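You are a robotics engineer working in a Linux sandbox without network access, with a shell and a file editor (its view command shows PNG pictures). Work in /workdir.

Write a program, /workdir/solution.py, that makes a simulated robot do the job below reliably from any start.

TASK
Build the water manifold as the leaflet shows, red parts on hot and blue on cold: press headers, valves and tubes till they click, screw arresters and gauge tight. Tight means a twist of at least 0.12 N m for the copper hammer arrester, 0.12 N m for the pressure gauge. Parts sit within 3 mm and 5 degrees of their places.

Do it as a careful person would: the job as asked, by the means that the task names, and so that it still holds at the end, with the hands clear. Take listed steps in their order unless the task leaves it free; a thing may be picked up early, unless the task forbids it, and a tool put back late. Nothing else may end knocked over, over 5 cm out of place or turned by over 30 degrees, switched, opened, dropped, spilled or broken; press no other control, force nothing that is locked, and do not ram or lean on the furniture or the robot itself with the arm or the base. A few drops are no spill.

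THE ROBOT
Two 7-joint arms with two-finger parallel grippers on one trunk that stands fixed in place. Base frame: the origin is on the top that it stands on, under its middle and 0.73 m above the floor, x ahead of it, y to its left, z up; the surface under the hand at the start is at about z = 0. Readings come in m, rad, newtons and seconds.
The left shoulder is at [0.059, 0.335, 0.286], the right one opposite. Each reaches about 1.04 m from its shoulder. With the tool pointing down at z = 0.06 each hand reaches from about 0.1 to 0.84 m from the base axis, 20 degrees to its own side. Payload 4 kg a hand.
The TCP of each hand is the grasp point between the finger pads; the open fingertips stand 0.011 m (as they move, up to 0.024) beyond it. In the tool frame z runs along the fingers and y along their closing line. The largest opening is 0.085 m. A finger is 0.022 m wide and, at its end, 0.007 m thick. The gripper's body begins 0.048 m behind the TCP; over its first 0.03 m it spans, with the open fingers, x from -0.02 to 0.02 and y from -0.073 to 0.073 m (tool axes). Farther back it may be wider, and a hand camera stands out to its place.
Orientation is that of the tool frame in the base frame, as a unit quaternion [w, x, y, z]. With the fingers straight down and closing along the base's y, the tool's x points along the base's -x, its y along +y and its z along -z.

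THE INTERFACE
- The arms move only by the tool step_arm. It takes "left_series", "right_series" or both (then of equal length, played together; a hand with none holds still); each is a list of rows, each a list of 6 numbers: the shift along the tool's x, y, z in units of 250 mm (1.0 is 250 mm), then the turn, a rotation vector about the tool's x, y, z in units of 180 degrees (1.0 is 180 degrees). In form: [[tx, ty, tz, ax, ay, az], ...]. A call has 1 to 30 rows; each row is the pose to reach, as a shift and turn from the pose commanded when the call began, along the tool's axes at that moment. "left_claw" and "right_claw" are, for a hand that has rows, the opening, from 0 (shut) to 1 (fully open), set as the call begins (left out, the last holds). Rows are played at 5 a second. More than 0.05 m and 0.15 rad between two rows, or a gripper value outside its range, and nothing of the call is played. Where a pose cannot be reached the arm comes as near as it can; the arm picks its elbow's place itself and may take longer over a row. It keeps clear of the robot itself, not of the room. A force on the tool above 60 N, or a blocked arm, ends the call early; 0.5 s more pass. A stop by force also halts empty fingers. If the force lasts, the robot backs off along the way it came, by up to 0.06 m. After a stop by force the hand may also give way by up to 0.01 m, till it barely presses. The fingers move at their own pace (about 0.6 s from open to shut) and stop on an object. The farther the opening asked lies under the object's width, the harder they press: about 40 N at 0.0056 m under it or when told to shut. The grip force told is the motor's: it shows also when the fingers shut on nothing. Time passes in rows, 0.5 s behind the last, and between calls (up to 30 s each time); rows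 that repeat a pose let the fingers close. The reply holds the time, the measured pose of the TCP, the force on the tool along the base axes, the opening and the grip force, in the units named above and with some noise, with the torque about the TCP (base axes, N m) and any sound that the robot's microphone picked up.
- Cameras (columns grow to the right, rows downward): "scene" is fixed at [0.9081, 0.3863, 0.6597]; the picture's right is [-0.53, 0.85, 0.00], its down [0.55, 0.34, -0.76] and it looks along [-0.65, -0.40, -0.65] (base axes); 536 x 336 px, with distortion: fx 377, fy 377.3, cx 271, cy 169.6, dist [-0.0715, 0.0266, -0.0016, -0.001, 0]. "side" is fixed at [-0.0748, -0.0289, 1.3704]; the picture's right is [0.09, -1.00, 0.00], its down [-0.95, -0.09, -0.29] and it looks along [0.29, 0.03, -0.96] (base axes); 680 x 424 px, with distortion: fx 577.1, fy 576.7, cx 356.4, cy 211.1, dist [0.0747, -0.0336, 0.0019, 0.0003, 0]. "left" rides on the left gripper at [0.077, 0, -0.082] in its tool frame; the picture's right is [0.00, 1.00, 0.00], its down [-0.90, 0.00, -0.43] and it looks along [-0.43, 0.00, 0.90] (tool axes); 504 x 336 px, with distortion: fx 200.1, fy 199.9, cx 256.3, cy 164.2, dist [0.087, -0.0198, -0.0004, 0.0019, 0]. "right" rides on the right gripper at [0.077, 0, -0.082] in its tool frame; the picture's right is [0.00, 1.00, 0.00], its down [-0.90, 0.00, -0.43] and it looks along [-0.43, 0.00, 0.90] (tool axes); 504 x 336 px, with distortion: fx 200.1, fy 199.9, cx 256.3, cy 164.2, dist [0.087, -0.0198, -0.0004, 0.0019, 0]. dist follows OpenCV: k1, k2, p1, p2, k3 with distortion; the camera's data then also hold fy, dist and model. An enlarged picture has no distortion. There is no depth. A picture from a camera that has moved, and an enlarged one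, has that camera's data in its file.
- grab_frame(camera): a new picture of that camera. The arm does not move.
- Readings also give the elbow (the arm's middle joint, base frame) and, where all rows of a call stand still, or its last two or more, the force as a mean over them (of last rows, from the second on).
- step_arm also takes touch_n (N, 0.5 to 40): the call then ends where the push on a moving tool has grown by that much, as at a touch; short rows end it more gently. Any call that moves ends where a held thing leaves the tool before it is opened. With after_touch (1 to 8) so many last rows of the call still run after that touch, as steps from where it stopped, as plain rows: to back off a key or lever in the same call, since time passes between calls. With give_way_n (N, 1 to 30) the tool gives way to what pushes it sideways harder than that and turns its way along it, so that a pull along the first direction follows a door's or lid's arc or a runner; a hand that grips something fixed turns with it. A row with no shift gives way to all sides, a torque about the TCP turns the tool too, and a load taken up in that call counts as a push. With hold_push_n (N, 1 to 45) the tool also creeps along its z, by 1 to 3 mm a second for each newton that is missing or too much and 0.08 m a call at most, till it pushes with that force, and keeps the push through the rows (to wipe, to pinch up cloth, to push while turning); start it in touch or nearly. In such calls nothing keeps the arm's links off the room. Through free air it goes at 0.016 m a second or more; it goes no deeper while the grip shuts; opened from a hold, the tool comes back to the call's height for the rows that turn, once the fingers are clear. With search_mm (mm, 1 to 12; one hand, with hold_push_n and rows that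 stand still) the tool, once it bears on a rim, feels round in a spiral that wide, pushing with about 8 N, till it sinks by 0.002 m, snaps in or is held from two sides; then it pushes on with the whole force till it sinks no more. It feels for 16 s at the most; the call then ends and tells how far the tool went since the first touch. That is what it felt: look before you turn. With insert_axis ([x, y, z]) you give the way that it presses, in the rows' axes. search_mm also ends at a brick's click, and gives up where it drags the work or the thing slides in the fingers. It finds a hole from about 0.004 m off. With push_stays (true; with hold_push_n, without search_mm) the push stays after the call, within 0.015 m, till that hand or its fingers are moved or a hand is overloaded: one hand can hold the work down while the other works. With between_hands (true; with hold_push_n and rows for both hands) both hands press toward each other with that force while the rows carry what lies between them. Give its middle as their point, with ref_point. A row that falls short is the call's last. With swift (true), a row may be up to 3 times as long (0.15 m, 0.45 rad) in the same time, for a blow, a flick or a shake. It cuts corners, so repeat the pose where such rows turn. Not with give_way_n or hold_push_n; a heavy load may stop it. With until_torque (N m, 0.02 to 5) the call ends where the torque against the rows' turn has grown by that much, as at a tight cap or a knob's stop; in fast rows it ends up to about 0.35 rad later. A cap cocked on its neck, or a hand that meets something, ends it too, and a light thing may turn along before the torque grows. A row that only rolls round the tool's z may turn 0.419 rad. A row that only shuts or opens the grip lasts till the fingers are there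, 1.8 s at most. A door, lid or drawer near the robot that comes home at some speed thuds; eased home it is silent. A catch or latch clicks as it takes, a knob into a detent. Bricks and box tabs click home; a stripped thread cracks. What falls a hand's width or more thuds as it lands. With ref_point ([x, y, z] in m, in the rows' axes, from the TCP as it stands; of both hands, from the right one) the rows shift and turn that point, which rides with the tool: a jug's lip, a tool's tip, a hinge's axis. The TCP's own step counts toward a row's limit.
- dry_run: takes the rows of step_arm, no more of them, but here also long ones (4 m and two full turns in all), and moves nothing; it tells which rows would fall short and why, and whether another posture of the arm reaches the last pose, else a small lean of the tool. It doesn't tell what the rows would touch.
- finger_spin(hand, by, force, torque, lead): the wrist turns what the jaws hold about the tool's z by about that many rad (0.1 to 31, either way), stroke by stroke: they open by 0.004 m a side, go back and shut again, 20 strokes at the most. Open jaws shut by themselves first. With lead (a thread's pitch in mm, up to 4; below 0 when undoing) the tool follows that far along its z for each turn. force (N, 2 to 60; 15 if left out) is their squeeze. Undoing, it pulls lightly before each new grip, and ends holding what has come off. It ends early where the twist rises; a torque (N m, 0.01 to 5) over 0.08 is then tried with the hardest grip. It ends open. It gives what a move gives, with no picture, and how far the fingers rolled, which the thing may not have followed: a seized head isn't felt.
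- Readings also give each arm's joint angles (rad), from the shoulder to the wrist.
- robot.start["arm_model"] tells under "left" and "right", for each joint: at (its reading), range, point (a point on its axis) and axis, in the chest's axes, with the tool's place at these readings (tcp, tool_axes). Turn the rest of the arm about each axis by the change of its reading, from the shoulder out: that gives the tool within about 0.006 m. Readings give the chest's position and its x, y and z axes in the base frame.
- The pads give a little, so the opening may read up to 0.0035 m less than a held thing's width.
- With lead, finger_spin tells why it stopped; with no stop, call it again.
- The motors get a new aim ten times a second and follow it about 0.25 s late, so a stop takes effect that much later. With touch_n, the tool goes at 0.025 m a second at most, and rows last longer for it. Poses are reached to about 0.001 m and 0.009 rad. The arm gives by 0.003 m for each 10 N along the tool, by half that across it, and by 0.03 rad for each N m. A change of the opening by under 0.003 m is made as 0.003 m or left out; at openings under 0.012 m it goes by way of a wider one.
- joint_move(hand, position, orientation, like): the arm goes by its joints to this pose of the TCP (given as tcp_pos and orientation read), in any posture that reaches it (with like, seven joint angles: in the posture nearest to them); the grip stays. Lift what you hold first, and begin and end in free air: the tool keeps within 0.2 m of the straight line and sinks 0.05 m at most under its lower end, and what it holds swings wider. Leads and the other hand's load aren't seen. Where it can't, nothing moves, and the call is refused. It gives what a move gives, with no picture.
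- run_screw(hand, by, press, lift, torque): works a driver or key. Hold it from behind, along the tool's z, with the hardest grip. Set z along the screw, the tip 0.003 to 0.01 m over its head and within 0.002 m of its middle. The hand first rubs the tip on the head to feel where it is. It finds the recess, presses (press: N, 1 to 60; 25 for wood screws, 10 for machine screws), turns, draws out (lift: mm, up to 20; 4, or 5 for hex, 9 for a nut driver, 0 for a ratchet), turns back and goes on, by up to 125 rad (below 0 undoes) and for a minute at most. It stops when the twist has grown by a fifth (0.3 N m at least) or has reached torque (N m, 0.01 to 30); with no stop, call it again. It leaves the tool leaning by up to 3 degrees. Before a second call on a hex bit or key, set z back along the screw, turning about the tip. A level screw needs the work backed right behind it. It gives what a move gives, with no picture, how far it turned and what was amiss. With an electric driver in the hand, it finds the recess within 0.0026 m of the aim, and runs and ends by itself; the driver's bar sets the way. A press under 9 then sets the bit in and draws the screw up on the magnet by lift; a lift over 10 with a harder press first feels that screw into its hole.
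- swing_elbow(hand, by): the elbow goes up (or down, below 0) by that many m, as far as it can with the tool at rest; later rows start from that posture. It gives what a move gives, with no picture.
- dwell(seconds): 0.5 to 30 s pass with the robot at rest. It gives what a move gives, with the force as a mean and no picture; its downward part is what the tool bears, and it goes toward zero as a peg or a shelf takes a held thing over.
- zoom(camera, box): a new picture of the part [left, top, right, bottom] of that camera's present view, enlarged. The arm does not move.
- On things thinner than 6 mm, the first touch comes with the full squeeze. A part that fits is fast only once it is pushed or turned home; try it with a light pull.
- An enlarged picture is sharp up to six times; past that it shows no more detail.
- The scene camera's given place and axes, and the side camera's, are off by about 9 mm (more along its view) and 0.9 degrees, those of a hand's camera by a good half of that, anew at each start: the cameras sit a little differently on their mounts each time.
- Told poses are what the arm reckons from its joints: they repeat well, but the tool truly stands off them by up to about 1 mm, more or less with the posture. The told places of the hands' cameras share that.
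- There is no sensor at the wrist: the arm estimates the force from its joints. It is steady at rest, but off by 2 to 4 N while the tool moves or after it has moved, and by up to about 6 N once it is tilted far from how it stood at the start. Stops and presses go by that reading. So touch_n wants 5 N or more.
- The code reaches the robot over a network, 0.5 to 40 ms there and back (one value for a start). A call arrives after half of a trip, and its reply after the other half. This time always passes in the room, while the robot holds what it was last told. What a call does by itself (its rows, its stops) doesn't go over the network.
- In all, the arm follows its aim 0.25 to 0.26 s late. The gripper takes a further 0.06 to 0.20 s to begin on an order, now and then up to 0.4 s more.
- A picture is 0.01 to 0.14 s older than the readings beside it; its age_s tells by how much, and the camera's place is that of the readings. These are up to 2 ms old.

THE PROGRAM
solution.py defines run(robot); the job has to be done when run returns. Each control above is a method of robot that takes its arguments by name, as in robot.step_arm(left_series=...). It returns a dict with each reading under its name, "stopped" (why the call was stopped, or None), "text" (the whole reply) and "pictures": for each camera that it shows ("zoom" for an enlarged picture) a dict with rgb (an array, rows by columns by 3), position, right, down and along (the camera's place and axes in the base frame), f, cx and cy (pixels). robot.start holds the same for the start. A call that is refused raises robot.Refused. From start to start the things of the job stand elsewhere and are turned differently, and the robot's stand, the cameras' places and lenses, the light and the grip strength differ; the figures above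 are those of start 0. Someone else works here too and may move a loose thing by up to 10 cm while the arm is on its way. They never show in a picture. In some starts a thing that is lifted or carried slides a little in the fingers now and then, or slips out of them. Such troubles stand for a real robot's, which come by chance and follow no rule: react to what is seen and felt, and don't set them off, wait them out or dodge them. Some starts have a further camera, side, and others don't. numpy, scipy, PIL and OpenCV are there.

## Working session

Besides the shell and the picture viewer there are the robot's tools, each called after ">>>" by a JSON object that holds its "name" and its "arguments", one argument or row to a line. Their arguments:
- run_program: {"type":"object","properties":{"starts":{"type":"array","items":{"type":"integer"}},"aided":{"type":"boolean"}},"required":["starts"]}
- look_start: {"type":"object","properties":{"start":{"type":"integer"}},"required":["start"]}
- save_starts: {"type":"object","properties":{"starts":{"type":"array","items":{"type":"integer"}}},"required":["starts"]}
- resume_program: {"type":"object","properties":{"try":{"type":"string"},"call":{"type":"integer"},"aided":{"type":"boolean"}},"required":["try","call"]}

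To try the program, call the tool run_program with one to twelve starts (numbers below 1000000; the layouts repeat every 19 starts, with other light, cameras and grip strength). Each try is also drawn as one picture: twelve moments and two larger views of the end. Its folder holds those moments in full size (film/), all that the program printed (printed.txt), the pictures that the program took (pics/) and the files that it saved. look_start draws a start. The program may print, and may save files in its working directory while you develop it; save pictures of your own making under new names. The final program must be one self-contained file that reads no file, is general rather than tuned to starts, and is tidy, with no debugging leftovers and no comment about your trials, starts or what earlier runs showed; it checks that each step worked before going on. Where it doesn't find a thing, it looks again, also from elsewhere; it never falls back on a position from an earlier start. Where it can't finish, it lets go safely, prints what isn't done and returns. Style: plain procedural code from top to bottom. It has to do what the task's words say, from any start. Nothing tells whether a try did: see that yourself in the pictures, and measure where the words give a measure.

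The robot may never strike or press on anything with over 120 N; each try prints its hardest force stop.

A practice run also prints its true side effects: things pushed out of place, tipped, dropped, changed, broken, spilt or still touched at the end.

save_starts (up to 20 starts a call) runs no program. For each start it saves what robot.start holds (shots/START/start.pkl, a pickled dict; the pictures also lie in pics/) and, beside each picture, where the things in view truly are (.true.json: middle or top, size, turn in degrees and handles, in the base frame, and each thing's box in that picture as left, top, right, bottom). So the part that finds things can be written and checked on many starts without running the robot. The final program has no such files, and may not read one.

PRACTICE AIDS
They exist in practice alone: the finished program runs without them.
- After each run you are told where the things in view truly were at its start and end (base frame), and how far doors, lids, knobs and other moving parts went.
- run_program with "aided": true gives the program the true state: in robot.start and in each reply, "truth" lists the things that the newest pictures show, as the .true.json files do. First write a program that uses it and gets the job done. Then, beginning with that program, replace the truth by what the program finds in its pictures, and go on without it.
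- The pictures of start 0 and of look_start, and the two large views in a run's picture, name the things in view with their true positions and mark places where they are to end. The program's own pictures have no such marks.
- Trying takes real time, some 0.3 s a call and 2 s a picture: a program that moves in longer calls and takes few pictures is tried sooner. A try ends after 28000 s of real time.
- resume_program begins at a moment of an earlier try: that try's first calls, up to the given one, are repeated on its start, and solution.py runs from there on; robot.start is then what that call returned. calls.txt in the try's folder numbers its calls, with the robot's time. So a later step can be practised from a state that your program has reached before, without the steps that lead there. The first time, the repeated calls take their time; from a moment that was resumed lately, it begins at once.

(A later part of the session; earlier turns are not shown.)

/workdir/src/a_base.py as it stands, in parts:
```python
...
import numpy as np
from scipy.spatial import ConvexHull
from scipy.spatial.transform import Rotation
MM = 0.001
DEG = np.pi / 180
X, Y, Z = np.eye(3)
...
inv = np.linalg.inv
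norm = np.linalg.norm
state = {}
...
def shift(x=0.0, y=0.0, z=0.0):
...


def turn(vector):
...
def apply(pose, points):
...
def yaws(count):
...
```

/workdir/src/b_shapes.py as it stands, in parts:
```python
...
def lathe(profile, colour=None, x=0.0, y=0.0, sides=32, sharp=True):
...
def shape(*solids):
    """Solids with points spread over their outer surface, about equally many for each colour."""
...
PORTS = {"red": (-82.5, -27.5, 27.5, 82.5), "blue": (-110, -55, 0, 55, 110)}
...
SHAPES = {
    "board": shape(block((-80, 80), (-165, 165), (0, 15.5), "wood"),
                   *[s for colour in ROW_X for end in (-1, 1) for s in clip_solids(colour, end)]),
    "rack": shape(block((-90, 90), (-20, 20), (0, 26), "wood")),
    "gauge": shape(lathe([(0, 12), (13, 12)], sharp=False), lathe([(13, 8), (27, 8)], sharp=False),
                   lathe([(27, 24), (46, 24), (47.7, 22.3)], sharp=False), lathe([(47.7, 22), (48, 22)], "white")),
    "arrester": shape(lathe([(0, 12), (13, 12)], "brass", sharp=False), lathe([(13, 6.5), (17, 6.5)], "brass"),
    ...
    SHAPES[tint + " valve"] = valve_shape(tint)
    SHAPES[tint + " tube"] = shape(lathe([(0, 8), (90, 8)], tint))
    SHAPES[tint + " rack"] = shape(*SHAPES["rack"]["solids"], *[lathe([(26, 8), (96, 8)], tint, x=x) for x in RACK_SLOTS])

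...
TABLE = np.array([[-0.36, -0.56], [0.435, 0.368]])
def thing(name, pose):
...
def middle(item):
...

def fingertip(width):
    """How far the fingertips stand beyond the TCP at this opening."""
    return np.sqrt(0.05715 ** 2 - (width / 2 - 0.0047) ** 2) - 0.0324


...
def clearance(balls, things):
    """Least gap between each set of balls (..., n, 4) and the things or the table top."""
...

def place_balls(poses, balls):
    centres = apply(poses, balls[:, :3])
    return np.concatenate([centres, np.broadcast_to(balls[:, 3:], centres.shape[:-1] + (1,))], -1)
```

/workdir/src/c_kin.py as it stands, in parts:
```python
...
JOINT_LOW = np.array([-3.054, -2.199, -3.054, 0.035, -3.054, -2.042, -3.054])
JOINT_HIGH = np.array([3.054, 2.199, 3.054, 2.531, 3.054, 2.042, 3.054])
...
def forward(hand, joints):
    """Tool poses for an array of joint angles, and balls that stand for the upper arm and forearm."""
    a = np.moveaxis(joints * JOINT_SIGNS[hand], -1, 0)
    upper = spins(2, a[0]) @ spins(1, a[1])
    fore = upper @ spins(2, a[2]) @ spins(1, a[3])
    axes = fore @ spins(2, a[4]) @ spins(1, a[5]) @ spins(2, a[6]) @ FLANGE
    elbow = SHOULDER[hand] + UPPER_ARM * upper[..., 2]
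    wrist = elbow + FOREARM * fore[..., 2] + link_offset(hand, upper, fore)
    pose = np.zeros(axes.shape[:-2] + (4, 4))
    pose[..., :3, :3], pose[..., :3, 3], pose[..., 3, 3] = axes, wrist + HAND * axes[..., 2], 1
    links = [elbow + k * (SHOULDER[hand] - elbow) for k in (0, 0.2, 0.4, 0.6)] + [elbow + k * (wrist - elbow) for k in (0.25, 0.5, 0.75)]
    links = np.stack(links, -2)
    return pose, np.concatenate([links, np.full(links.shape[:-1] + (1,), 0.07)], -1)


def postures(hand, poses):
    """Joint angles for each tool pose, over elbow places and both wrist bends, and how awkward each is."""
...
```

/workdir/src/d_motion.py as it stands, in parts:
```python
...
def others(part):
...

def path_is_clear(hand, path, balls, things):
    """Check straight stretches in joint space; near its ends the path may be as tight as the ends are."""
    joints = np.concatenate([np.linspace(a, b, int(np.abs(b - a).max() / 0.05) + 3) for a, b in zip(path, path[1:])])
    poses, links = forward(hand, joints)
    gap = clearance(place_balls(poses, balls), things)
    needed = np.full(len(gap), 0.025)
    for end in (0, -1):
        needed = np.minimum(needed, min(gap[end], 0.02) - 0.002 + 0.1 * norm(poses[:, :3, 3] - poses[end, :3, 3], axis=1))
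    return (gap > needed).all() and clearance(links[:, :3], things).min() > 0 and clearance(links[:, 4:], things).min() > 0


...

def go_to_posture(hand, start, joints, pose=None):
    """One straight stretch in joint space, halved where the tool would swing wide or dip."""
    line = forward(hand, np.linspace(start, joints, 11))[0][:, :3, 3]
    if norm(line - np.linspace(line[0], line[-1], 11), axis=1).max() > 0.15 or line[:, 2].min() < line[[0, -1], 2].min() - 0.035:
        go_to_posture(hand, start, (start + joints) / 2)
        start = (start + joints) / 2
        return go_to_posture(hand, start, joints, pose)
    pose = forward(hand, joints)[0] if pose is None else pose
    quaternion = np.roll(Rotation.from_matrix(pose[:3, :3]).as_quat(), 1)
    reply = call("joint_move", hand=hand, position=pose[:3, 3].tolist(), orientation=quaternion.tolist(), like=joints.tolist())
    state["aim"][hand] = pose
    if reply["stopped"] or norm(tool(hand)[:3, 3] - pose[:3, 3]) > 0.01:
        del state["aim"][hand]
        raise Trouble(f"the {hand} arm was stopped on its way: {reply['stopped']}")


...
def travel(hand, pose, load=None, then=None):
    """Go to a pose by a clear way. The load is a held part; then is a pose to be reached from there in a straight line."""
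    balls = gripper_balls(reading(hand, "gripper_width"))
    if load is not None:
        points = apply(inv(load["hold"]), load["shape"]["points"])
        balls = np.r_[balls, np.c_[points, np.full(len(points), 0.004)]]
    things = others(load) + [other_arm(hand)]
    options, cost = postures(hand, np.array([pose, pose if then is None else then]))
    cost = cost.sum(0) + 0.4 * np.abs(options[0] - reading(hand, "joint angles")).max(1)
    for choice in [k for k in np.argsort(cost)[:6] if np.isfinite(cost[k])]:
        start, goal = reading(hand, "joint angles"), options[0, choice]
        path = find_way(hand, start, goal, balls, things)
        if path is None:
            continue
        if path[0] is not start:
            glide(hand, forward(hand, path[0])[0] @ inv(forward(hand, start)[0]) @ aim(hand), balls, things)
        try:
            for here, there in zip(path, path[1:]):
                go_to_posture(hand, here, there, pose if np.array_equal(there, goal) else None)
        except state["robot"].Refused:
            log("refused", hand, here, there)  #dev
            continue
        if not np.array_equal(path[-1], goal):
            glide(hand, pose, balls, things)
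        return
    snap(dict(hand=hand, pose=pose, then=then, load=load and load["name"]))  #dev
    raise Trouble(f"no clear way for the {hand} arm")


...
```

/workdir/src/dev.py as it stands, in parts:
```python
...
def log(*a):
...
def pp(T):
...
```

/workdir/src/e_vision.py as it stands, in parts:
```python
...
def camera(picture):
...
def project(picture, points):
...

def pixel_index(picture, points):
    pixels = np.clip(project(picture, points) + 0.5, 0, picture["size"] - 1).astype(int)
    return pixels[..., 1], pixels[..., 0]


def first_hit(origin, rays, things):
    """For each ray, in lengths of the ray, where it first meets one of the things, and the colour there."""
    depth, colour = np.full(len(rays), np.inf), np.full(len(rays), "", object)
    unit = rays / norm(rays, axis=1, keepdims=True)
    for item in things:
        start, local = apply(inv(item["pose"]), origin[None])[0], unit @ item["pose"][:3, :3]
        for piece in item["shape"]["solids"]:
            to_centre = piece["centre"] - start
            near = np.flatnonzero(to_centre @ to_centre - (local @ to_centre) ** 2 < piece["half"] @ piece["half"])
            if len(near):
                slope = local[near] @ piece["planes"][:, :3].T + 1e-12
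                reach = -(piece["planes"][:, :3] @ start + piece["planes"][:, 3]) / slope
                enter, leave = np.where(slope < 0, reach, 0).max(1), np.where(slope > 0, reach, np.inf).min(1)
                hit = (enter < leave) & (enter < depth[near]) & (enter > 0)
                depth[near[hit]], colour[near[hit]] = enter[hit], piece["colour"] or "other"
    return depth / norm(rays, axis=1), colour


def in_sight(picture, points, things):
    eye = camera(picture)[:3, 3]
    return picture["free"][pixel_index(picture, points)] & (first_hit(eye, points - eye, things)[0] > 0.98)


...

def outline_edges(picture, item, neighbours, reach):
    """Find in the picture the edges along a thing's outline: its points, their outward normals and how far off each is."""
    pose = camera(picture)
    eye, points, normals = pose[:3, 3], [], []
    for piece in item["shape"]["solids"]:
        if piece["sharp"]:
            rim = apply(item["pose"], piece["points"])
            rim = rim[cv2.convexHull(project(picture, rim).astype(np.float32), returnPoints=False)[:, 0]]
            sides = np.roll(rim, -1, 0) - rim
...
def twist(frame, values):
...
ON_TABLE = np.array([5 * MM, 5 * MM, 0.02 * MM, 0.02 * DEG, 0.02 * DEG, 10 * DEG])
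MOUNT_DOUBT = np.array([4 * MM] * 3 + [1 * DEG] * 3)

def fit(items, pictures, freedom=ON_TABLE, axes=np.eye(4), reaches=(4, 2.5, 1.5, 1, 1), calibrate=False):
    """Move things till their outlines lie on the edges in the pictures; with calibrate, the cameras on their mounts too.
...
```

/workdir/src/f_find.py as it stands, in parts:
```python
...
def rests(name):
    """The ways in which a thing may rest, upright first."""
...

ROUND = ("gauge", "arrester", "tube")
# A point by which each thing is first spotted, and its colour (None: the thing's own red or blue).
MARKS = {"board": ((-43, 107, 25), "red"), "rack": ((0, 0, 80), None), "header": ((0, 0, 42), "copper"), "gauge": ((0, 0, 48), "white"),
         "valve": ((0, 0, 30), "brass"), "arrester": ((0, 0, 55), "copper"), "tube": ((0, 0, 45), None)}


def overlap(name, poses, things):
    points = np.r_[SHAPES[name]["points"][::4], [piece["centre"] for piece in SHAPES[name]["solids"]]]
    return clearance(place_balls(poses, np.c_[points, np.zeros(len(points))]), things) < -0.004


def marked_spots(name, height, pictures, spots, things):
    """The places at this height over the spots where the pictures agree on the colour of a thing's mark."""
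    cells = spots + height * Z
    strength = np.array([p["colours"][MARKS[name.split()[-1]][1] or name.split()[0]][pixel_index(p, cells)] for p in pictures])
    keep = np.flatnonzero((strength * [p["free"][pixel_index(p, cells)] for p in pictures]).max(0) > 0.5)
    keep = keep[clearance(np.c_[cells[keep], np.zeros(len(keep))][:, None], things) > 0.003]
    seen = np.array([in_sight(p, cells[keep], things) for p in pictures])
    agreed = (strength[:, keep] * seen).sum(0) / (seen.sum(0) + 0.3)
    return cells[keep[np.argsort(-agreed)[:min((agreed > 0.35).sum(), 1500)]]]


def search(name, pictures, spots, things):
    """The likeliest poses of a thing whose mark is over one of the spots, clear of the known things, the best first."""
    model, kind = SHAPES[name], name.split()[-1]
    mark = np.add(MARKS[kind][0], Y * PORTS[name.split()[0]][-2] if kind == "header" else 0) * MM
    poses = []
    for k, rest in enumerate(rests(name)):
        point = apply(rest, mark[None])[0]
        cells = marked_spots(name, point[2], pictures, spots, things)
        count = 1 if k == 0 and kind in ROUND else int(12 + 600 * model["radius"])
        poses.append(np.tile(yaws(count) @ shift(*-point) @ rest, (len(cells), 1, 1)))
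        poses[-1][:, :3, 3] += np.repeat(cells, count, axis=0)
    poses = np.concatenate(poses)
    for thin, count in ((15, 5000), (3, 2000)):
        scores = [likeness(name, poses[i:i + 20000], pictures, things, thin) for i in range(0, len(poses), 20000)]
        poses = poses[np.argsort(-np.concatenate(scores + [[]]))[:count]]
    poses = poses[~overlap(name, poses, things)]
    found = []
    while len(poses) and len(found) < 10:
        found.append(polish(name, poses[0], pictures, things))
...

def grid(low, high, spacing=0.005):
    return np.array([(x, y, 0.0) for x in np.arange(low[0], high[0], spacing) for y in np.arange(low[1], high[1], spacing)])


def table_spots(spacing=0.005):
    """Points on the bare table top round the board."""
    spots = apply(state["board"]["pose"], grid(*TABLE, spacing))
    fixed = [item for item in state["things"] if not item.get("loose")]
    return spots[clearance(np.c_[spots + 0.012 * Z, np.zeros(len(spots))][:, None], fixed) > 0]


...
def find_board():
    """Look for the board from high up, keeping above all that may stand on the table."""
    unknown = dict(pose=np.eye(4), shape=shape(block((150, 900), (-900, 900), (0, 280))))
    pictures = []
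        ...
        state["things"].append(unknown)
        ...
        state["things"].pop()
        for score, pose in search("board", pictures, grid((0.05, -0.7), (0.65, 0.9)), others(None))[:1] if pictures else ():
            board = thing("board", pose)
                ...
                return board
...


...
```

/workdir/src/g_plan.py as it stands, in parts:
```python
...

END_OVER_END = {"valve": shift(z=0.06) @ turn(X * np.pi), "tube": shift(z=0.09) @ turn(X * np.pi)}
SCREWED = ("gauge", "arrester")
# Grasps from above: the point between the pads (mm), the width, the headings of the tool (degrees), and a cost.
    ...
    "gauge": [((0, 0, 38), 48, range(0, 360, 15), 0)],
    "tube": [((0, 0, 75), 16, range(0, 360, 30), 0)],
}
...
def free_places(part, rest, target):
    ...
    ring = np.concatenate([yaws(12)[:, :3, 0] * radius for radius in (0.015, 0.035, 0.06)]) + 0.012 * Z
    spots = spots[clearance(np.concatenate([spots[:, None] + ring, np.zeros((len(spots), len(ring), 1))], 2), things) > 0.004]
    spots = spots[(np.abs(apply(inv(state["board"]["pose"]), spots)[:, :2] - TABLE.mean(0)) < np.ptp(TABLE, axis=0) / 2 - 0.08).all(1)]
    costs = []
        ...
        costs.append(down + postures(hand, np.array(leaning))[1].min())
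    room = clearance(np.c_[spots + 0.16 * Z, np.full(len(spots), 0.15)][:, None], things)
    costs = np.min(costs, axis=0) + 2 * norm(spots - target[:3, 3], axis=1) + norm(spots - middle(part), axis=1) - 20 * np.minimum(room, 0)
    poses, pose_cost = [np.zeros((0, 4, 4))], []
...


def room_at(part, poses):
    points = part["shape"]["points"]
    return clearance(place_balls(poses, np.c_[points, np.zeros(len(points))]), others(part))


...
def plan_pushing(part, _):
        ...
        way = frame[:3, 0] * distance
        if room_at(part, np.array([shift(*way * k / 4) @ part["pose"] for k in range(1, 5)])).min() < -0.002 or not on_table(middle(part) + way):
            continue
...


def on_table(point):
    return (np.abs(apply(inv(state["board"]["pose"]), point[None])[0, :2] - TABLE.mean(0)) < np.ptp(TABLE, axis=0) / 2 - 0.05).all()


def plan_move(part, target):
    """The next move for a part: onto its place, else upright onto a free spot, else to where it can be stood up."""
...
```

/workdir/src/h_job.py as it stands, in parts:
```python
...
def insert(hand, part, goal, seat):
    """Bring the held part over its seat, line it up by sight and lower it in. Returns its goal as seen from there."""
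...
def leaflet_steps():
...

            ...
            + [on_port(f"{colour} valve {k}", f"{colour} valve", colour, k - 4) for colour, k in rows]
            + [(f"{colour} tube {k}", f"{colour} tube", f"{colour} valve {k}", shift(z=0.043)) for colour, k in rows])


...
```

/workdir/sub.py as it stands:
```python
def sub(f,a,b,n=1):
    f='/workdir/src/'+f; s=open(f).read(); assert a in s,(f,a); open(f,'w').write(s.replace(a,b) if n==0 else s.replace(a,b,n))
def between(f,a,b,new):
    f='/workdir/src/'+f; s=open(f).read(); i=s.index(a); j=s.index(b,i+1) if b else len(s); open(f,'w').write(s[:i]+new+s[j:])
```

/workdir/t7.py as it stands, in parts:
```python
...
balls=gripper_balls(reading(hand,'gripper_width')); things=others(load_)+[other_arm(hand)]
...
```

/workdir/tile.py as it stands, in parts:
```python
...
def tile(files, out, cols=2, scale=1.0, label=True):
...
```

View /workdir/tmp/o.png

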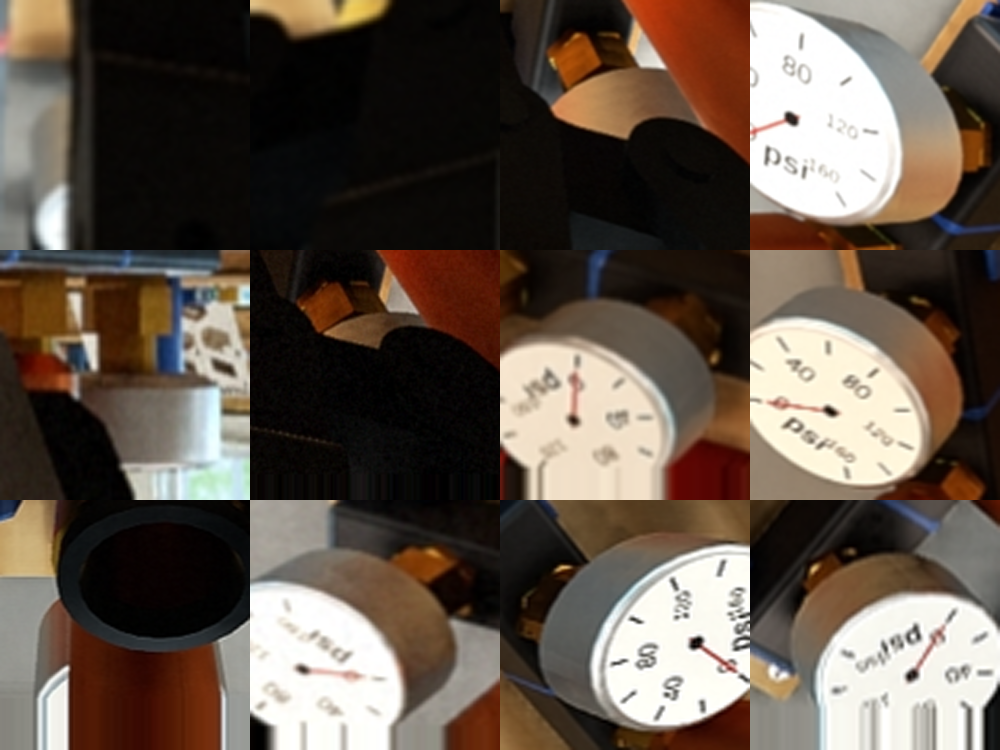

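```bash
cd /workdir && cp -r src old/src_ctx4 && cat > tmp/p1.py <<'E'
from sub import *
# shapes
sub('b_shapes.py','''shape(lathe([(0, 8), (90, 8)], tint))''','''shape(lathe([(0, 7), (2, 8), (88, 8), (90, 7)], tint), lathe([(-0.1, 5.8), (0, 5.8)]), lathe([(90, 5.8), (90.1, 5.8)]))''')
sub('b_shapes.py','''[lathe([(26, 8), (96, 8)], tint, x=x)''','''[lathe([(26, 8), (94, 8), (96, 7)], tint, x=x)''')
sub('b_shapes.py','''def fingertip(width):''','''def on_table(points, margin):
    return (np.abs(apply(inv(state["board"]["pose"]), points)[..., :2] - TABLE.mean(0)) < np.ptp(TABLE, axis=0) / 2 - margin).all(-1)


def fingertip(width):''')
sub('b_shapes.py','''def place_balls(poses, balls):''','''def as_balls(points, radius=0.0):
    return np.concatenate([points, np.full(points.shape[:-1] + (1,), radius)], -1)


def place_balls(poses, balls):''')
sub('c_kin.py','''    links = np.stack(links, -2)
    return pose, np.concatenate([links, np.full(links.shape[:-1] + (1,), 0.07)], -1)''','''    return pose, as_balls(np.stack(links, -2), 0.07)''')
sub('h_job.py','shift(z=0.043)','shift(z=0.042)')
# motion
between('d_motion.py','def path_is_clear','def go_to_posture','''def stretch_is_clear(hand, start, goal, balls, things):
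    """Check a straight stretch in joint space; near its ends it may be as tight as the ends are."""
    poses, links = forward(hand, np.linspace(start, goal, int(np.abs(goal - start).max() / 0.04) + 4))
    gap = clearance(place_balls(poses, balls), things)
    needed = np.full(len(gap), 0.025)
    for end in (0, -1):
        needed = np.minimum(needed, min(gap[end], 0.02) - 0.002 + 0.1 * norm(poses[:, :3, 3] - poses[end, :3, 3], axis=1))
    return (gap > needed).all() and clearance(links[:, :3], things).min() > 0 and clearance(links[:, 4:], things).min() > 0


def nearest_postures(hand, poses, joints):
    """For each tool pose the posture nearest to the given one, and how far the joints turn to it."""
    options, cost = postures(hand, poses)
    change = np.abs(options - joints).max(-1) + np.where(np.isfinite(cost), 0, np.inf)
    return options[np.arange(len(options)), change.argmin(1)], change.min(1)


def exits(hand, joints, balls, things):
    """The posture itself and those that the tool gets to from it in a straight line, up or backward, with the distances."""
    pose = forward(hand, joints)[0]
    least = min(clearance(place_balls(pose[None], balls), things)[0] - 0.001, 0.003)
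    ways = [(0.0, joints)]
    for way in (Z, -pose[:3, 2])[:1 + (pose[2, 2] > -0.98)]:
        line = np.array([shift(*way * 0.01 * k) @ pose for k in range(29)])
        clear = np.minimum.accumulate(clearance(place_balls(line, balls), things)) > least
        posture = joints
        for k in (2, 5, 9, 14, 20, 28):
            (posture,), (change,) = nearest_postures(hand, line[k], posture)
            if not clear[k] or change > 0.7:
                break
            ways.append((0.01 * k, posture))
    return ways


def waypoints(hand, start, goal, balls, things):
    """Postures in free air between start and goal: beside the straight line as low as they can be, above it, and at random."""
    ends = forward(hand, np.array([start, goal]))[0][:, :3, 3] * [1, 1, 0]
    offsets = np.r_[np.zeros((1, 3)), 0.11 * yaws(6)[:, :3, 0], 0.22 * yaws(8)[:, :3, 0]]
    found = [(start + goal) / 2 + np.random.default_rng(0).normal(0, 0.4, (30, 7))]
    for share in np.linspace(0, 1, 5):
        between = start + share * (goal - start)
        poses = np.tile(forward(hand, between)[0], (len(offsets), 16, 1, 1))
        poses[..., :3, 3] = ends[0] + share * (ends[1] - ends[0]) + offsets[:, None] + np.linspace(0.05, 0.425, 16)[:, None] * Z
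        lowest = (clearance(place_balls(poses, balls), things) > 0.027).argmax(1)
        joints, change = nearest_postures(hand, np.r_[poses[np.arange(len(offsets)), lowest], poses[0, 4::3]], between)
        found.append(joints[change < 1.2])
    found = np.clip(np.concatenate(found), JOINT_LOW + 0.05, JOINT_HIGH - 0.05)
    return found[clearance(place_balls(forward(hand, found)[0], balls), things) > 0.02]


def find_way(hand, start, goal, balls, things, laden):
    """Postures from start to goal: straight out, through the air in joint space and straight in.
    A load is carried low and over the bare table where that can be done."""
    outs, ins = exits(hand, start, balls, things), exits(hand, goal, balls, things)
    for (_, a), (_, b) in sorted(itertools.product(outs, ins), key=lambda pair: pair[0][0] + pair[1][0]):
        if not laden and stretch_is_clear(hand, a, b, balls, things):
            return [a, b]
    nodes = np.r_[[joints for _, joints in outs + ins], waypoints(hand, start, goal, balls, things)]
    first, second = np.triu_indices(len(nodes), 1)
    poses = forward(hand, np.linspace(nodes[first], nodes[second], 9, axis=1))[0]
    line, risk = poses[..., :3, 3], 1
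    if laden:
        crowded = clearance(as_balls(line[:, 1:, None] * [1, 1, 0] + 0.025 * Z, 0.02), things) < 0
        risk = 1 + line[:, 1:, 2] / 0.05 + 6 * (crowded | ~on_table(line[:, 1:], 0.05))
    cost = (norm(np.diff(line, axis=1), axis=2) * risk).sum(1) + 0.1 * np.abs(nodes[first] - nodes[second]).max(1) + 0.05
    cost[clearance(place_balls(poses[:, 2:-2:2], balls[::11]), things).min(1) < 0] = np.inf
    graph = np.full((len(nodes) + 2,) * 2, np.inf)
    graph[first, second] = graph[second, first] = cost
    graph[-2, :len(outs)] = [0.01 + 5 * distance for distance, _ in outs]
    graph[len(outs):len(outs + ins), -1] = [0.01 + 5 * distance for distance, _ in ins]
    checked = set()
    for _ in range(400):
        before, path = dijkstra(graph, indices=len(nodes), return_predecessors=True)[1], [len(nodes) + 1]
        while before[path[0]] >= 0:
            path.insert(0, before[path[0]])
        for a, b in zip(path[1:-2], path[2:-1]):
            if (a, b) not in checked and not stretch_is_clear(hand, nodes[a], nodes[b], balls, things):
                graph[a, b] = graph[b, a] = np.inf
                break
            checked.add((a, b))
        else:
            return list(nodes[path[1:-1]])
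    return []


''')
sub('d_motion.py','''        balls = np.r_[balls, np.c_[points, np.full(len(points), 0.004)]]''','''        balls = np.r_[balls, as_balls(points[::2], 0.005)]''')
sub('d_motion.py','''things)
        if path is None:
            continue
        if path[0] is not start:''','''things, load is not None)
        if not path:
            continue
        if not np.array_equal(path[0], start):''')
sub('a_base.py','from scipy.spatial import','from scipy.sparse.csgraph import dijkstra\nfrom scipy.spatial import')
between('g_plan.py','def on_table(point):','def plan_move','')
sub('g_plan.py','not on_table(middle(part) + way)','not on_table(middle(part)[None] + way, 0.05)[0]')
sub('g_plan.py','''    spots = spots[(np.abs(apply(inv(state["board"]["pose"]), spots)[:, :2] - TABLE.mean(0)) < np.ptp(TABLE, axis=0) / 2 - 0.08).all(1)]''','''    spots = spots[on_table(spots, 0.08)]''')
sub('g_plan.py','''clearance(np.concatenate([spots[:, None] + ring, np.zeros((len(spots), len(ring), 1))], 2), things)''','''clearance(as_balls(spots[:, None] + ring), things)''')
sub('g_plan.py','''clearance(np.c_[spots + 0.16 * Z, np.full(len(spots), 0.15)][:, None], things)''','''clearance(as_balls(spots[:, None] + 0.16 * Z, 0.15), things)''')
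sub('g_plan.py','''2 * norm(spots - target[:3, 3], axis=1) + norm(spots - middle(part), axis=1)''','''3 * norm(spots - target[:3, 3], axis=1) + 3 * norm(spots - middle(part), axis=1)''')
sub('g_plan.py','''    points = part["shape"]["points"]
    return clearance(place_balls(poses, np.c_[points, np.zeros(len(points))]), others(part))''','''    return clearance(place_balls(poses, as_balls(part["shape"]["points"])), others(part))''')
sub('g_plan.py','''"tube": [((0, 0, 75), 16, range(0, 360, 30), 0)]''','''"tube": [((0, 0, z), 16, range(0, 360, 30), (z - 58) / 20) for z in (58, 75)]''')
E
python tmp/p1.py && cat t4.py && cat t7.py | head -20
```

```text
exec(open('/workdir/vis.py').read())
def world(s):
    T=truth(s); yb=[t['centre'][1] for t in T if t['name']=='red tube'][0]-0.315
    B=thing('board',shift(0.285,yb)); state['board']=B
    W=[thing('stand',np.eye(4)),B,thing('leaflet',B['pose']@LEAFLET_PLACE),thing('neighbours',B['pose'])]
    for c,y in (('red',0.315),('blue',-0.315)):
        W.append(thing('rack',shift(0.3,yb+y))); W+=[dict(thing(c+' tube',shift(0.3+x/1000,yb+y,0.006)),loose=True) for x in RACK_SLOTS]
    for t in T:
        n=t['name']; c=np.array(t['centre']); a=t['yaw']*DEG
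        if 'tube' in n: continue
        if 'header' in n:
            name=('red' if 'hot' in n else 'blue')+' header'
            R=rests(name)[0] if c[2]>0.02 else rests(name)[1]
            pose=turn(Z*(a+np.pi/2))@R
            if c[2]<0.02 and SIDEFLIP.get(s): pose=turn(Z*(a+np.pi/2))@rests(name)[2]
        elif 'valve' in n:
            name=n.split()[0]+' valve'; pose=rests(name)[1]; h=pose[:3,0]; pose=turn(Z*(a-np.arctan2(h[1],h[0])))@pose
        elif 'gauge' in n: name='gauge'; pose=np.eye(4)
        else: name='arrester'; pose=np.eye(4) if c[2]>0.03 else turn(Z*a)@rests(name)[1]
        it=dict(thing(name,pose),loose=True); m=middle(it); it['pose']=shift(*(c-m)[:2])@pose; W.append(it)
    state['things']=W; return B['pose']
SIDEFLIP={}
def targets(B):
    P=lambda c,k,z: B@shift(ROW_X[c]*MM,PORTS[c][k]*MM,z)@turn(Z*np.pi)
    out=[(c+' header',B@shift(ROW_X[c]*MM,0,0.018)) for c in('blue','red')]
    out+=[('gauge',P('blue',0,0.052)),('arrester',P('blue',1,0.052)),('arrester',P('red',0,0.052))]
    for kind,z in(('valve',0.052),('tube',0.095)):
        for c in('blue','red'): out+=[(c+' '+kind,P(c,k,z)) for k in(-3,-2,-1)]
    return out
def code(m): return 'NONE' if m['cost']>100 else '%s%.0f%s'%(m['hand'][0].upper(),m['cost'],{'place':'','push':'P','table':'>' if m['goal'][2,2]>0.9 else '~'}[m['aim']])
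if __name__=='__main__':
  for s in map(int,sys.argv[1:]):
    B=world(s); state.pop('hand',None); line=[]; t0=time.time()
    ghosts=[thing(n,t) for n,t in targets(B)[:11]]; fixed=[t for t in state['things'] if not t.get('loose') or t['kind']=='tube']
    for rnd in range(2):
      for p in [p for p in state['things'] if p.get('loose') and p['kind'] in('valve','arrester')]:
        for k in range(3):
            if upright(p) or ease(p,fixed+ghosts[:4 if p['kind']=='arrester' else 11])<8: break
            m=plan_move(p,[t for n,t in targets(B) if n==p['name']][-1]); line.append('['+p['name'][0]+p['kind'][0]+code(m)+']')
            if m['cost']>100: break
            p['pose']=m['goal']; state['hand']=m['hand']
    for name,tg in targets(B):
            parts=[p for p in state['things'] if p.get('name')==name and p.get('loose')]
            if not parts: line.append('-'); continue
            for p in sorted(parts,key=lambda p:norm(middle(p)-tg[:3,3])):
                txt=''
                for k in range(4):
                    m=plan_move(p,tg); txt+=code(m)
                    if m['cost']>100: break
                    p['pose']=m['goal']; state['hand']=m['hand']
                    if m['aim']=='place': p['loose']=False; break
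                line.append(name[0]+name.split()[-1][0]+':'+txt)
                if not p['loose']: break
    print(s,' '.join(line),'%.0fs'%(time.time()-t0),flush=True)
exec(open('/workdir/vis.py').read())
S=[s for s in map(pickle.loads,pickle.load(open(f'runs/{sys.argv[1]}/snaps.pkl','rb'))) if s.get('extra')][int(sys.argv[2]) if sys.argv[2:] else -1]
unsnap(S); state['readings']=S['readings']; E=S['extra']; hand=E['hand']
load_=[t for t in state['things'] if 'hold' in t]; load_=load_[0] if load_ else None
balls=gripper_balls(reading(hand,'gripper_width')); things=others(load_)+[other_arm(hand)]
start=reading(hand,'joint angles'); print(start,pp(tool(hand)),pp(E['pose']))
options,cost=postures(hand,np.array([E['pose'],E['pose'] if E['then'] is None else E['then']])); cost=cost.sum(0)+0.4*np.abs(options[0]-start).max(1)
def worst(J):
    poses,links=forward(hand,J)
    g=[(round(float(clearance(place_balls(poses,balls),[t]).min())*1000),t.get('name','arm')) for t in things]
    l=[(round(float(clearance(links[:,[0,1,2,4,5,6]],[t]).min())*1000),t.get('name','arm')) for t in things]
    return min(g),min(l)
print('start',worst(start[None]))
for k in np.argsort(cost)[:4]:
    goal=options[0,k]; print(round(cost[k],2),goal,worst(goal[None]))
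    for (c,a),(d,b) in list(itertools.product(lifted(hand,start),lifted(hand,goal)))[-1:]:
        print('   ',[worst(np.linspace(p,q,30)) for p,q in((start,a),(a,b),(b,goal))])
```

```bash
cd /workdir && cat > tmp/p2.py <<'E'
from sub import *
between('e_vision.py','def pixel_index','def first_hit','''def pixel_index(picture, points):
    pixels = np.clip(project(picture, points) + 0.5, 0, picture["size"] - 1).astype(int)
    return pixels[..., 1], pixels[..., 0]


''')
between('e_vision.py','def in_sight','def outline_edges','''def note_known(pictures, things):
    """Note for the pixels of each picture how far off the known things are there, and their colours."""
    for picture in pictures:
        pose, (width, height) = camera(picture), picture["size"]
        pixels = np.stack(np.meshgrid(np.arange(1, width + 1, 3), np.arange(1, height + 1, 3)), -1)
        rays = as_balls((pixels.reshape(-1, 2) - picture["centre"]) / picture["f"], 1) @ pose[:3, :3].T
        depth, colour = (values.reshape(pixels.shape[:2]) for values in first_hit(pose[:3, 3], rays / norm(rays, axis=1)[:, None], things))
        picture.update(depth=depth, fresh={name: np.where(colour == name, 0.2, 1) for name in picture["colours"]})


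def evidence(picture, points, colour):
    """How well the picture shows this colour at the points, and how much that tells."""
    rows, columns = pixel_index(picture, points)
    open_ = picture["depth"][rows // 3, columns // 3] > norm(points - camera(picture)[:3, 3], axis=-1) - 0.006
    return picture["colours"][colour][rows, columns], picture["free"][rows, columns] * open_ * picture["fresh"][colour][rows // 3, columns // 3]


def likeness(name, poses, pictures, thin=1):
    """How well the colours in the pictures fit a thing at each of the poses, from 0 to 1."""
    model = SHAPES[name]
    points, normals, colours = model["points"][::thin], model["normals"][::thin], model["colours"][::thin]
    centres = apply(poses, model["centre"][None])[:, 0]
    match, seen = np.zeros((2, len(poses), len(set(colours))))
    for picture in pictures:
        pixels = project(picture, centres)
        near = np.flatnonzero((np.abs(pixels - picture["size"] / 2) < picture["size"] / 2 + 3 * model["radius"] * picture["f"]).all(1))
        towards = np.einsum("nji,nj->ni", poses[near, :3, :3], camera(picture)[:3, 3] - centres[near])
        towards /= norm(towards, axis=1, keepdims=True) ** 3
        for k, colour in enumerate(set(colours)):
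            value, weight = evidence(picture, apply(poses[near], points[colours == colour]), colour)
            weight = weight * np.maximum(towards @ normals[colours == colour].T, 0)
            match[near, k] += (weight * value).sum(1)
            seen[near, k] += weight.sum(1)
    doubt = 0.1 * seen.mean(1, keepdims=True) + 1
    return np.exp(np.log((match + 0.3 * doubt) / (seen + doubt) + 0.03).mean(1)) * (seen.sum(1) > 0)


''')
sub('e_vision.py','''MOUNT_DOUBT =''','''ANYHOW = np.array([4 * MM] * 3 + [8 * DEG] * 3)
MOUNT_DOUBT =''')
between('f_find.py','ROUND = ','def grid','''ROUND = ("gauge", "arrester", "tube")
END_OVER_END = {"valve": shift(z=0.06) @ turn(X * np.pi), "tube": shift(z=0.09) @ turn(X * np.pi)}
# The points by which each thing is first spotted, and their colours (None: the thing's own red or blue).
MARKS = {"board": [((-43, 107, 25), "red")], "rack": [((0, 0, 80), None)], "header": [((0, 0, 42), "copper")],
         "gauge": [((0, 0, 48), "white"), ((0, 0, 8), "brass")], "valve": [((0, 0, 30), "brass"), ((21.5, 0, 30), None)],
         "arrester": [((0, 0, 55), "copper")], "tube": [((0, 0, 45), None)]}


def marks(name):
    own, kind = name.split()[0], name.split()[-1]
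    return [(np.add(point, Y * PORTS[own][-2] if kind == "header" else 0) * MM, colour or own) for point, colour in MARKS[kind]]


def leeway(name, poses, things, thin=4):
    """How far a thing at each of the poses is from the table and the other things; below zero it overlaps them."""
    balls = place_balls(poses, as_balls(np.r_[SHAPES[name]["points"][::thin], [piece["centre"] for piece in SHAPES[name]["solids"]]]))
    return np.minimum(clearance(balls, things), (poses[:, 2, :3] @ SHAPES[name]["corners"][::3].T).min(1) + poses[:, 2, 3])


def marked(cells, colour, pictures, things, most):
    """Those of the cells in free space where the pictures agree best on the colour."""
    strength, weight = np.moveaxis([evidence(picture, cells, colour) for picture in pictures], 1, 0)
    agreed = (strength * weight).sum(0) / (weight.sum(0) + 0.3)
    keep = np.flatnonzero(agreed > 0.35)
    keep = keep[clearance(as_balls(cells[keep, None]), things) > 0.003]
    return cells[keep[np.argsort(-agreed[keep])[:most]]]


def put_at(cells, turns, point):
    """The turns, each moved so that its point lies in each of the cells."""
    poses = np.tile(turns, (len(cells), 1, 1))
    poses[:, :3, 3] += (cells[:, None] - apply(turns, point[None])[:, 0]).reshape(-1, 3)
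    return poses


def resting_poses(name, pictures, spots, things):
    """Poses in which a thing may rest on the table, with its mark over one of the spots."""
    (point, colour), poses = marks(name)[0], []
    for k, rest in enumerate(rests(name)):
        cells = marked(spots + apply(rest, point[None])[0, 2] * Z, colour, pictures, things, 1500)
        count = 1 if k == 0 and name.split()[-1] in ROUND else int(12 + 600 * SHAPES[name]["radius"])
        poses.append(put_at(cells, yaws(count) @ rest, point))
    return np.concatenate(poses)


def fallen_poses(name, pictures, spots, things):
    """Poses in which a thing may have come to lie anyhow, on or against other things."""
    cells = (spots[:, None] + np.arange(0.007, 0.09, 0.005)[:, None] * Z).reshape(-1, 3)
    count, rolls = (500, 1) if name.split()[-1] in ROUND else (200, 14)
    slants = [turn(Z * 2.39996 * k) @ turn(Y * np.arccos(1 - 2 * k / (count - 1))) for k in range(count)]
    turns = (np.array(slants)[:, None] @ yaws(rolls)).reshape(-1, 4, 4)
    return np.concatenate([put_at(marked(cells, colour, pictures, things, 700 // (rolls + 2) * 2), turns, point) for point, colour in marks(name)])


def search(name, poses, pictures, things, freedom):
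    """The likeliest of the poses that are clear of the known things, polished, the best first."""
    model = SHAPES[name]
    for thin, count in ((15, 6000), (3, 2000)):
        scores = [likeness(name, poses[i:i + 20000], pictures, thin) for i in range(0, len(poses), 20000)]
        poses = poses[np.argsort(-np.concatenate(scores + [[]]))[:count]]
        poses = poses[leeway(name, poses, things) > -0.006]
    found = []
    while len(poses) and len(found) < 10:
        found.append(polish(name, poses[0], pictures, freedom))
        ends = apply(poses, model["centre"] + 0.6 * model["radius"] * (Z[None] if name.split()[-1] in ROUND else np.eye(3)))
        poses = poses[norm(ends - ends[0], axis=2).max(1) > 0.02]
    return sorted(found, key=lambda pair: -pair[0])


def polish(name, pose, pictures, freedom):
    steps = np.diag(np.r_[1, 1, 1, np.full(3, 1 / SHAPES[name]["radius"])])[freedom > MM]
    steps = np.r_[np.zeros((1, 6)), steps, -steps]
    steps = np.unique((steps[:, None] + steps).reshape(-1, 6), axis=0)
    for size in (0.002, 0.002, 0.001, 0.0007):
        frame = shift(*apply(pose, SHAPES[name]["centre"][None])[0])
        trials = np.array([twist(frame, size * values) @ pose for values in steps])
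        scores = likeness(name, trials, pictures)
        pose = trials[scores.argmax()]
    return scores.max(), pose


def rate(name, candidates, pictures, freedom):
    """Things at the candidates' poses, each rated by both its colours and its outline, the best first."""
    rated = []
    for score, pose in candidates:
        if score > 0.4:
            item = dict(thing(name, pose), freedom=freedom)
            item["rating"] = score * fit([item], pictures, freedom, reaches=(4, 2, 1))[0]
            rated.append(item)
    return sorted(rated, key=lambda item: -item["rating"])


def detect(name, count, pictures, spots, freedom=ON_TABLE):
    """Up to so many new things of this name over the spots."""
    things, found = others(None), []
    note_known(pictures, things)
    poses = (resting_poses if freedom is ON_TABLE else fallen_poses)(name, pictures, spots, things)
    for item in rate(name, search(name, poses, pictures, things, freedom)[:count + 5], pictures, freedom):
        gap = leeway(name, item["pose"][None], things + found, thin=1)[0]
        log("   cand", name, item["rating"], gap * 1000, pp(item["pose"]))  #dev
        if len(found) < count and item["rating"] > 0.33 and abs(gap) < 0.005:
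            found.append(item)
    return found


''')
sub('f_find.py','''clearance(np.c_[spots + 0.012 * Z, np.zeros(len(spots))][:, None], fixed)''','''clearance(as_balls(spots[:, None] + 0.012 * Z), fixed)''')
sub('f_find.py','''        for score, pose in search("board", pictures, grid((0.05, -0.7), (0.65, 0.9)), others(None))[:1] if pictures else ():''','''        note_known(pictures, others(None))
        poses = resting_poses("board", pictures, grid((0.05, -0.7), (0.65, 0.9)), others(None)) if pictures else []
        for score, pose in search("board", poses, pictures, others(None), ON_TABLE)[:1] if len(poses) else ():''')
sub('g_plan.py','''END_OVER_END = {"valve": shift(z=0.06) @ turn(X * np.pi), "tube": shift(z=0.09) @ turn(X * np.pi)}
''','')
sub('b_shapes.py','''shape(lathe([(0, 12), (13, 12)], sharp=False), lathe([(13, 8), (27, 8)], sharp=False),
                   lathe([(27, 24), (46, 24), (47.7, 22.3)], sharp=False)''','''shape(lathe([(0, 11.7), (13, 11.7)], "brass", sharp=False), lathe([(13, 8), (27, 8)], "brass"),
                   lathe([(27, 24), (46, 24), (47.7, 22.3)], sharp=False)''')
E
python tmp/p2.py && cat t6.py | head -30; ls exp; cat truths.py | head -20
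```

```text
exec(open('/workdir/show.py').read().split("if __name__")[0])
from scipy.optimize import least_squares
ims=[]
for run,k,c0 in (('017_start0',562,(0.36,0.342)),('017_start2',512,(0.24,-0.288))):
    p=getpic(run,k); g=p['rgb'].max(2).astype(np.float32)
    for it in range(2):
        pts=[]
        for a in np.arange(0,360,6)*DEG:
            r=np.arange(0.003,0.007,0.00005); P=np.c_[c0[0]+r*np.cos(a),c0[1]+r*np.sin(a),np.full(len(r),0.096)]
            u=project(p,P).astype(np.float32); v=cv2.remap(g,u[None,:,0],u[None,:,1],cv2.INTER_LINEAR)[0]
            pts.append(P[(v[8:]-v[:-8]).argmax()+4,:2])
        pts=np.array(pts); s=least_squares(lambda x:(norm(pts-x[:2],axis=1)-x[2])*1000,[*c0,0.0055],loss='cauchy',f_scale=0.2); c0=s.x[:2]
    print(s.x*1000,np.median(abs(s.fun)))
    G=dict(pose=shift(*s.x[:2],0.006),shape=shape(lathe([(89.9,s.x[2]*1000),(90,s.x[2]*1000)]),lathe([(0,7),(3,7.9),(87,7.9),(90,7)]),lathe([(89.9,7),(90,7)])))
    c=project(p,np.array([*c0,0.093])).astype(int); p['raw']=cv2.resize(p['raw'],None,fx=4,fy=4,interpolation=cv2.INTER_CUBIC); p['f']*=4; p['centre']=p['centre']*4+1.5
    im=draw(p,[G]); ims.append(im[c[1]*4-260:c[1]*4+200,c[0]*4-230:c[0]*4+230])
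tile(ims,'tmp/o.png',2,1,False)
e1.py
e2.py
e3.py
e4.py
e5.py
e6.py
e7.py
e8.py
import json, glob, numpy as np
def truth(s):
    out={}
    for f in glob.glob(f'shots/{s}/pics/*.true.json'):
        for t in json.load(open(f))['things']:
            out[(t['name'],tuple(t['centre']))]=t
    return sorted(out.values(), key=lambda t:(t['name'],t['centre']))
if __name__=='__main__':
  ab={'hot water header':'H','cold water header':'C','copper hammer arrester':'A','pressure gauge':'G','blue handled valve':'bv','red handled valve':'rv','red tube':'rt','blue tube':'bt'}
  for s in range(19):
    T=truth(s)
    print(s,len(T),' '.join('%s(%d,%d%s|%d%s)'%(ab.get(t['name'],t['name']),t['centre'][0]*1000,t['centre'][1]*1000,(',%d'%(t['centre'][2]*1000)) if 'valve' in t['name'] else '',t['yaw'],'' if t['tilt'] in (0,90) else ' T%d'%t['tilt']) for t in T))
```

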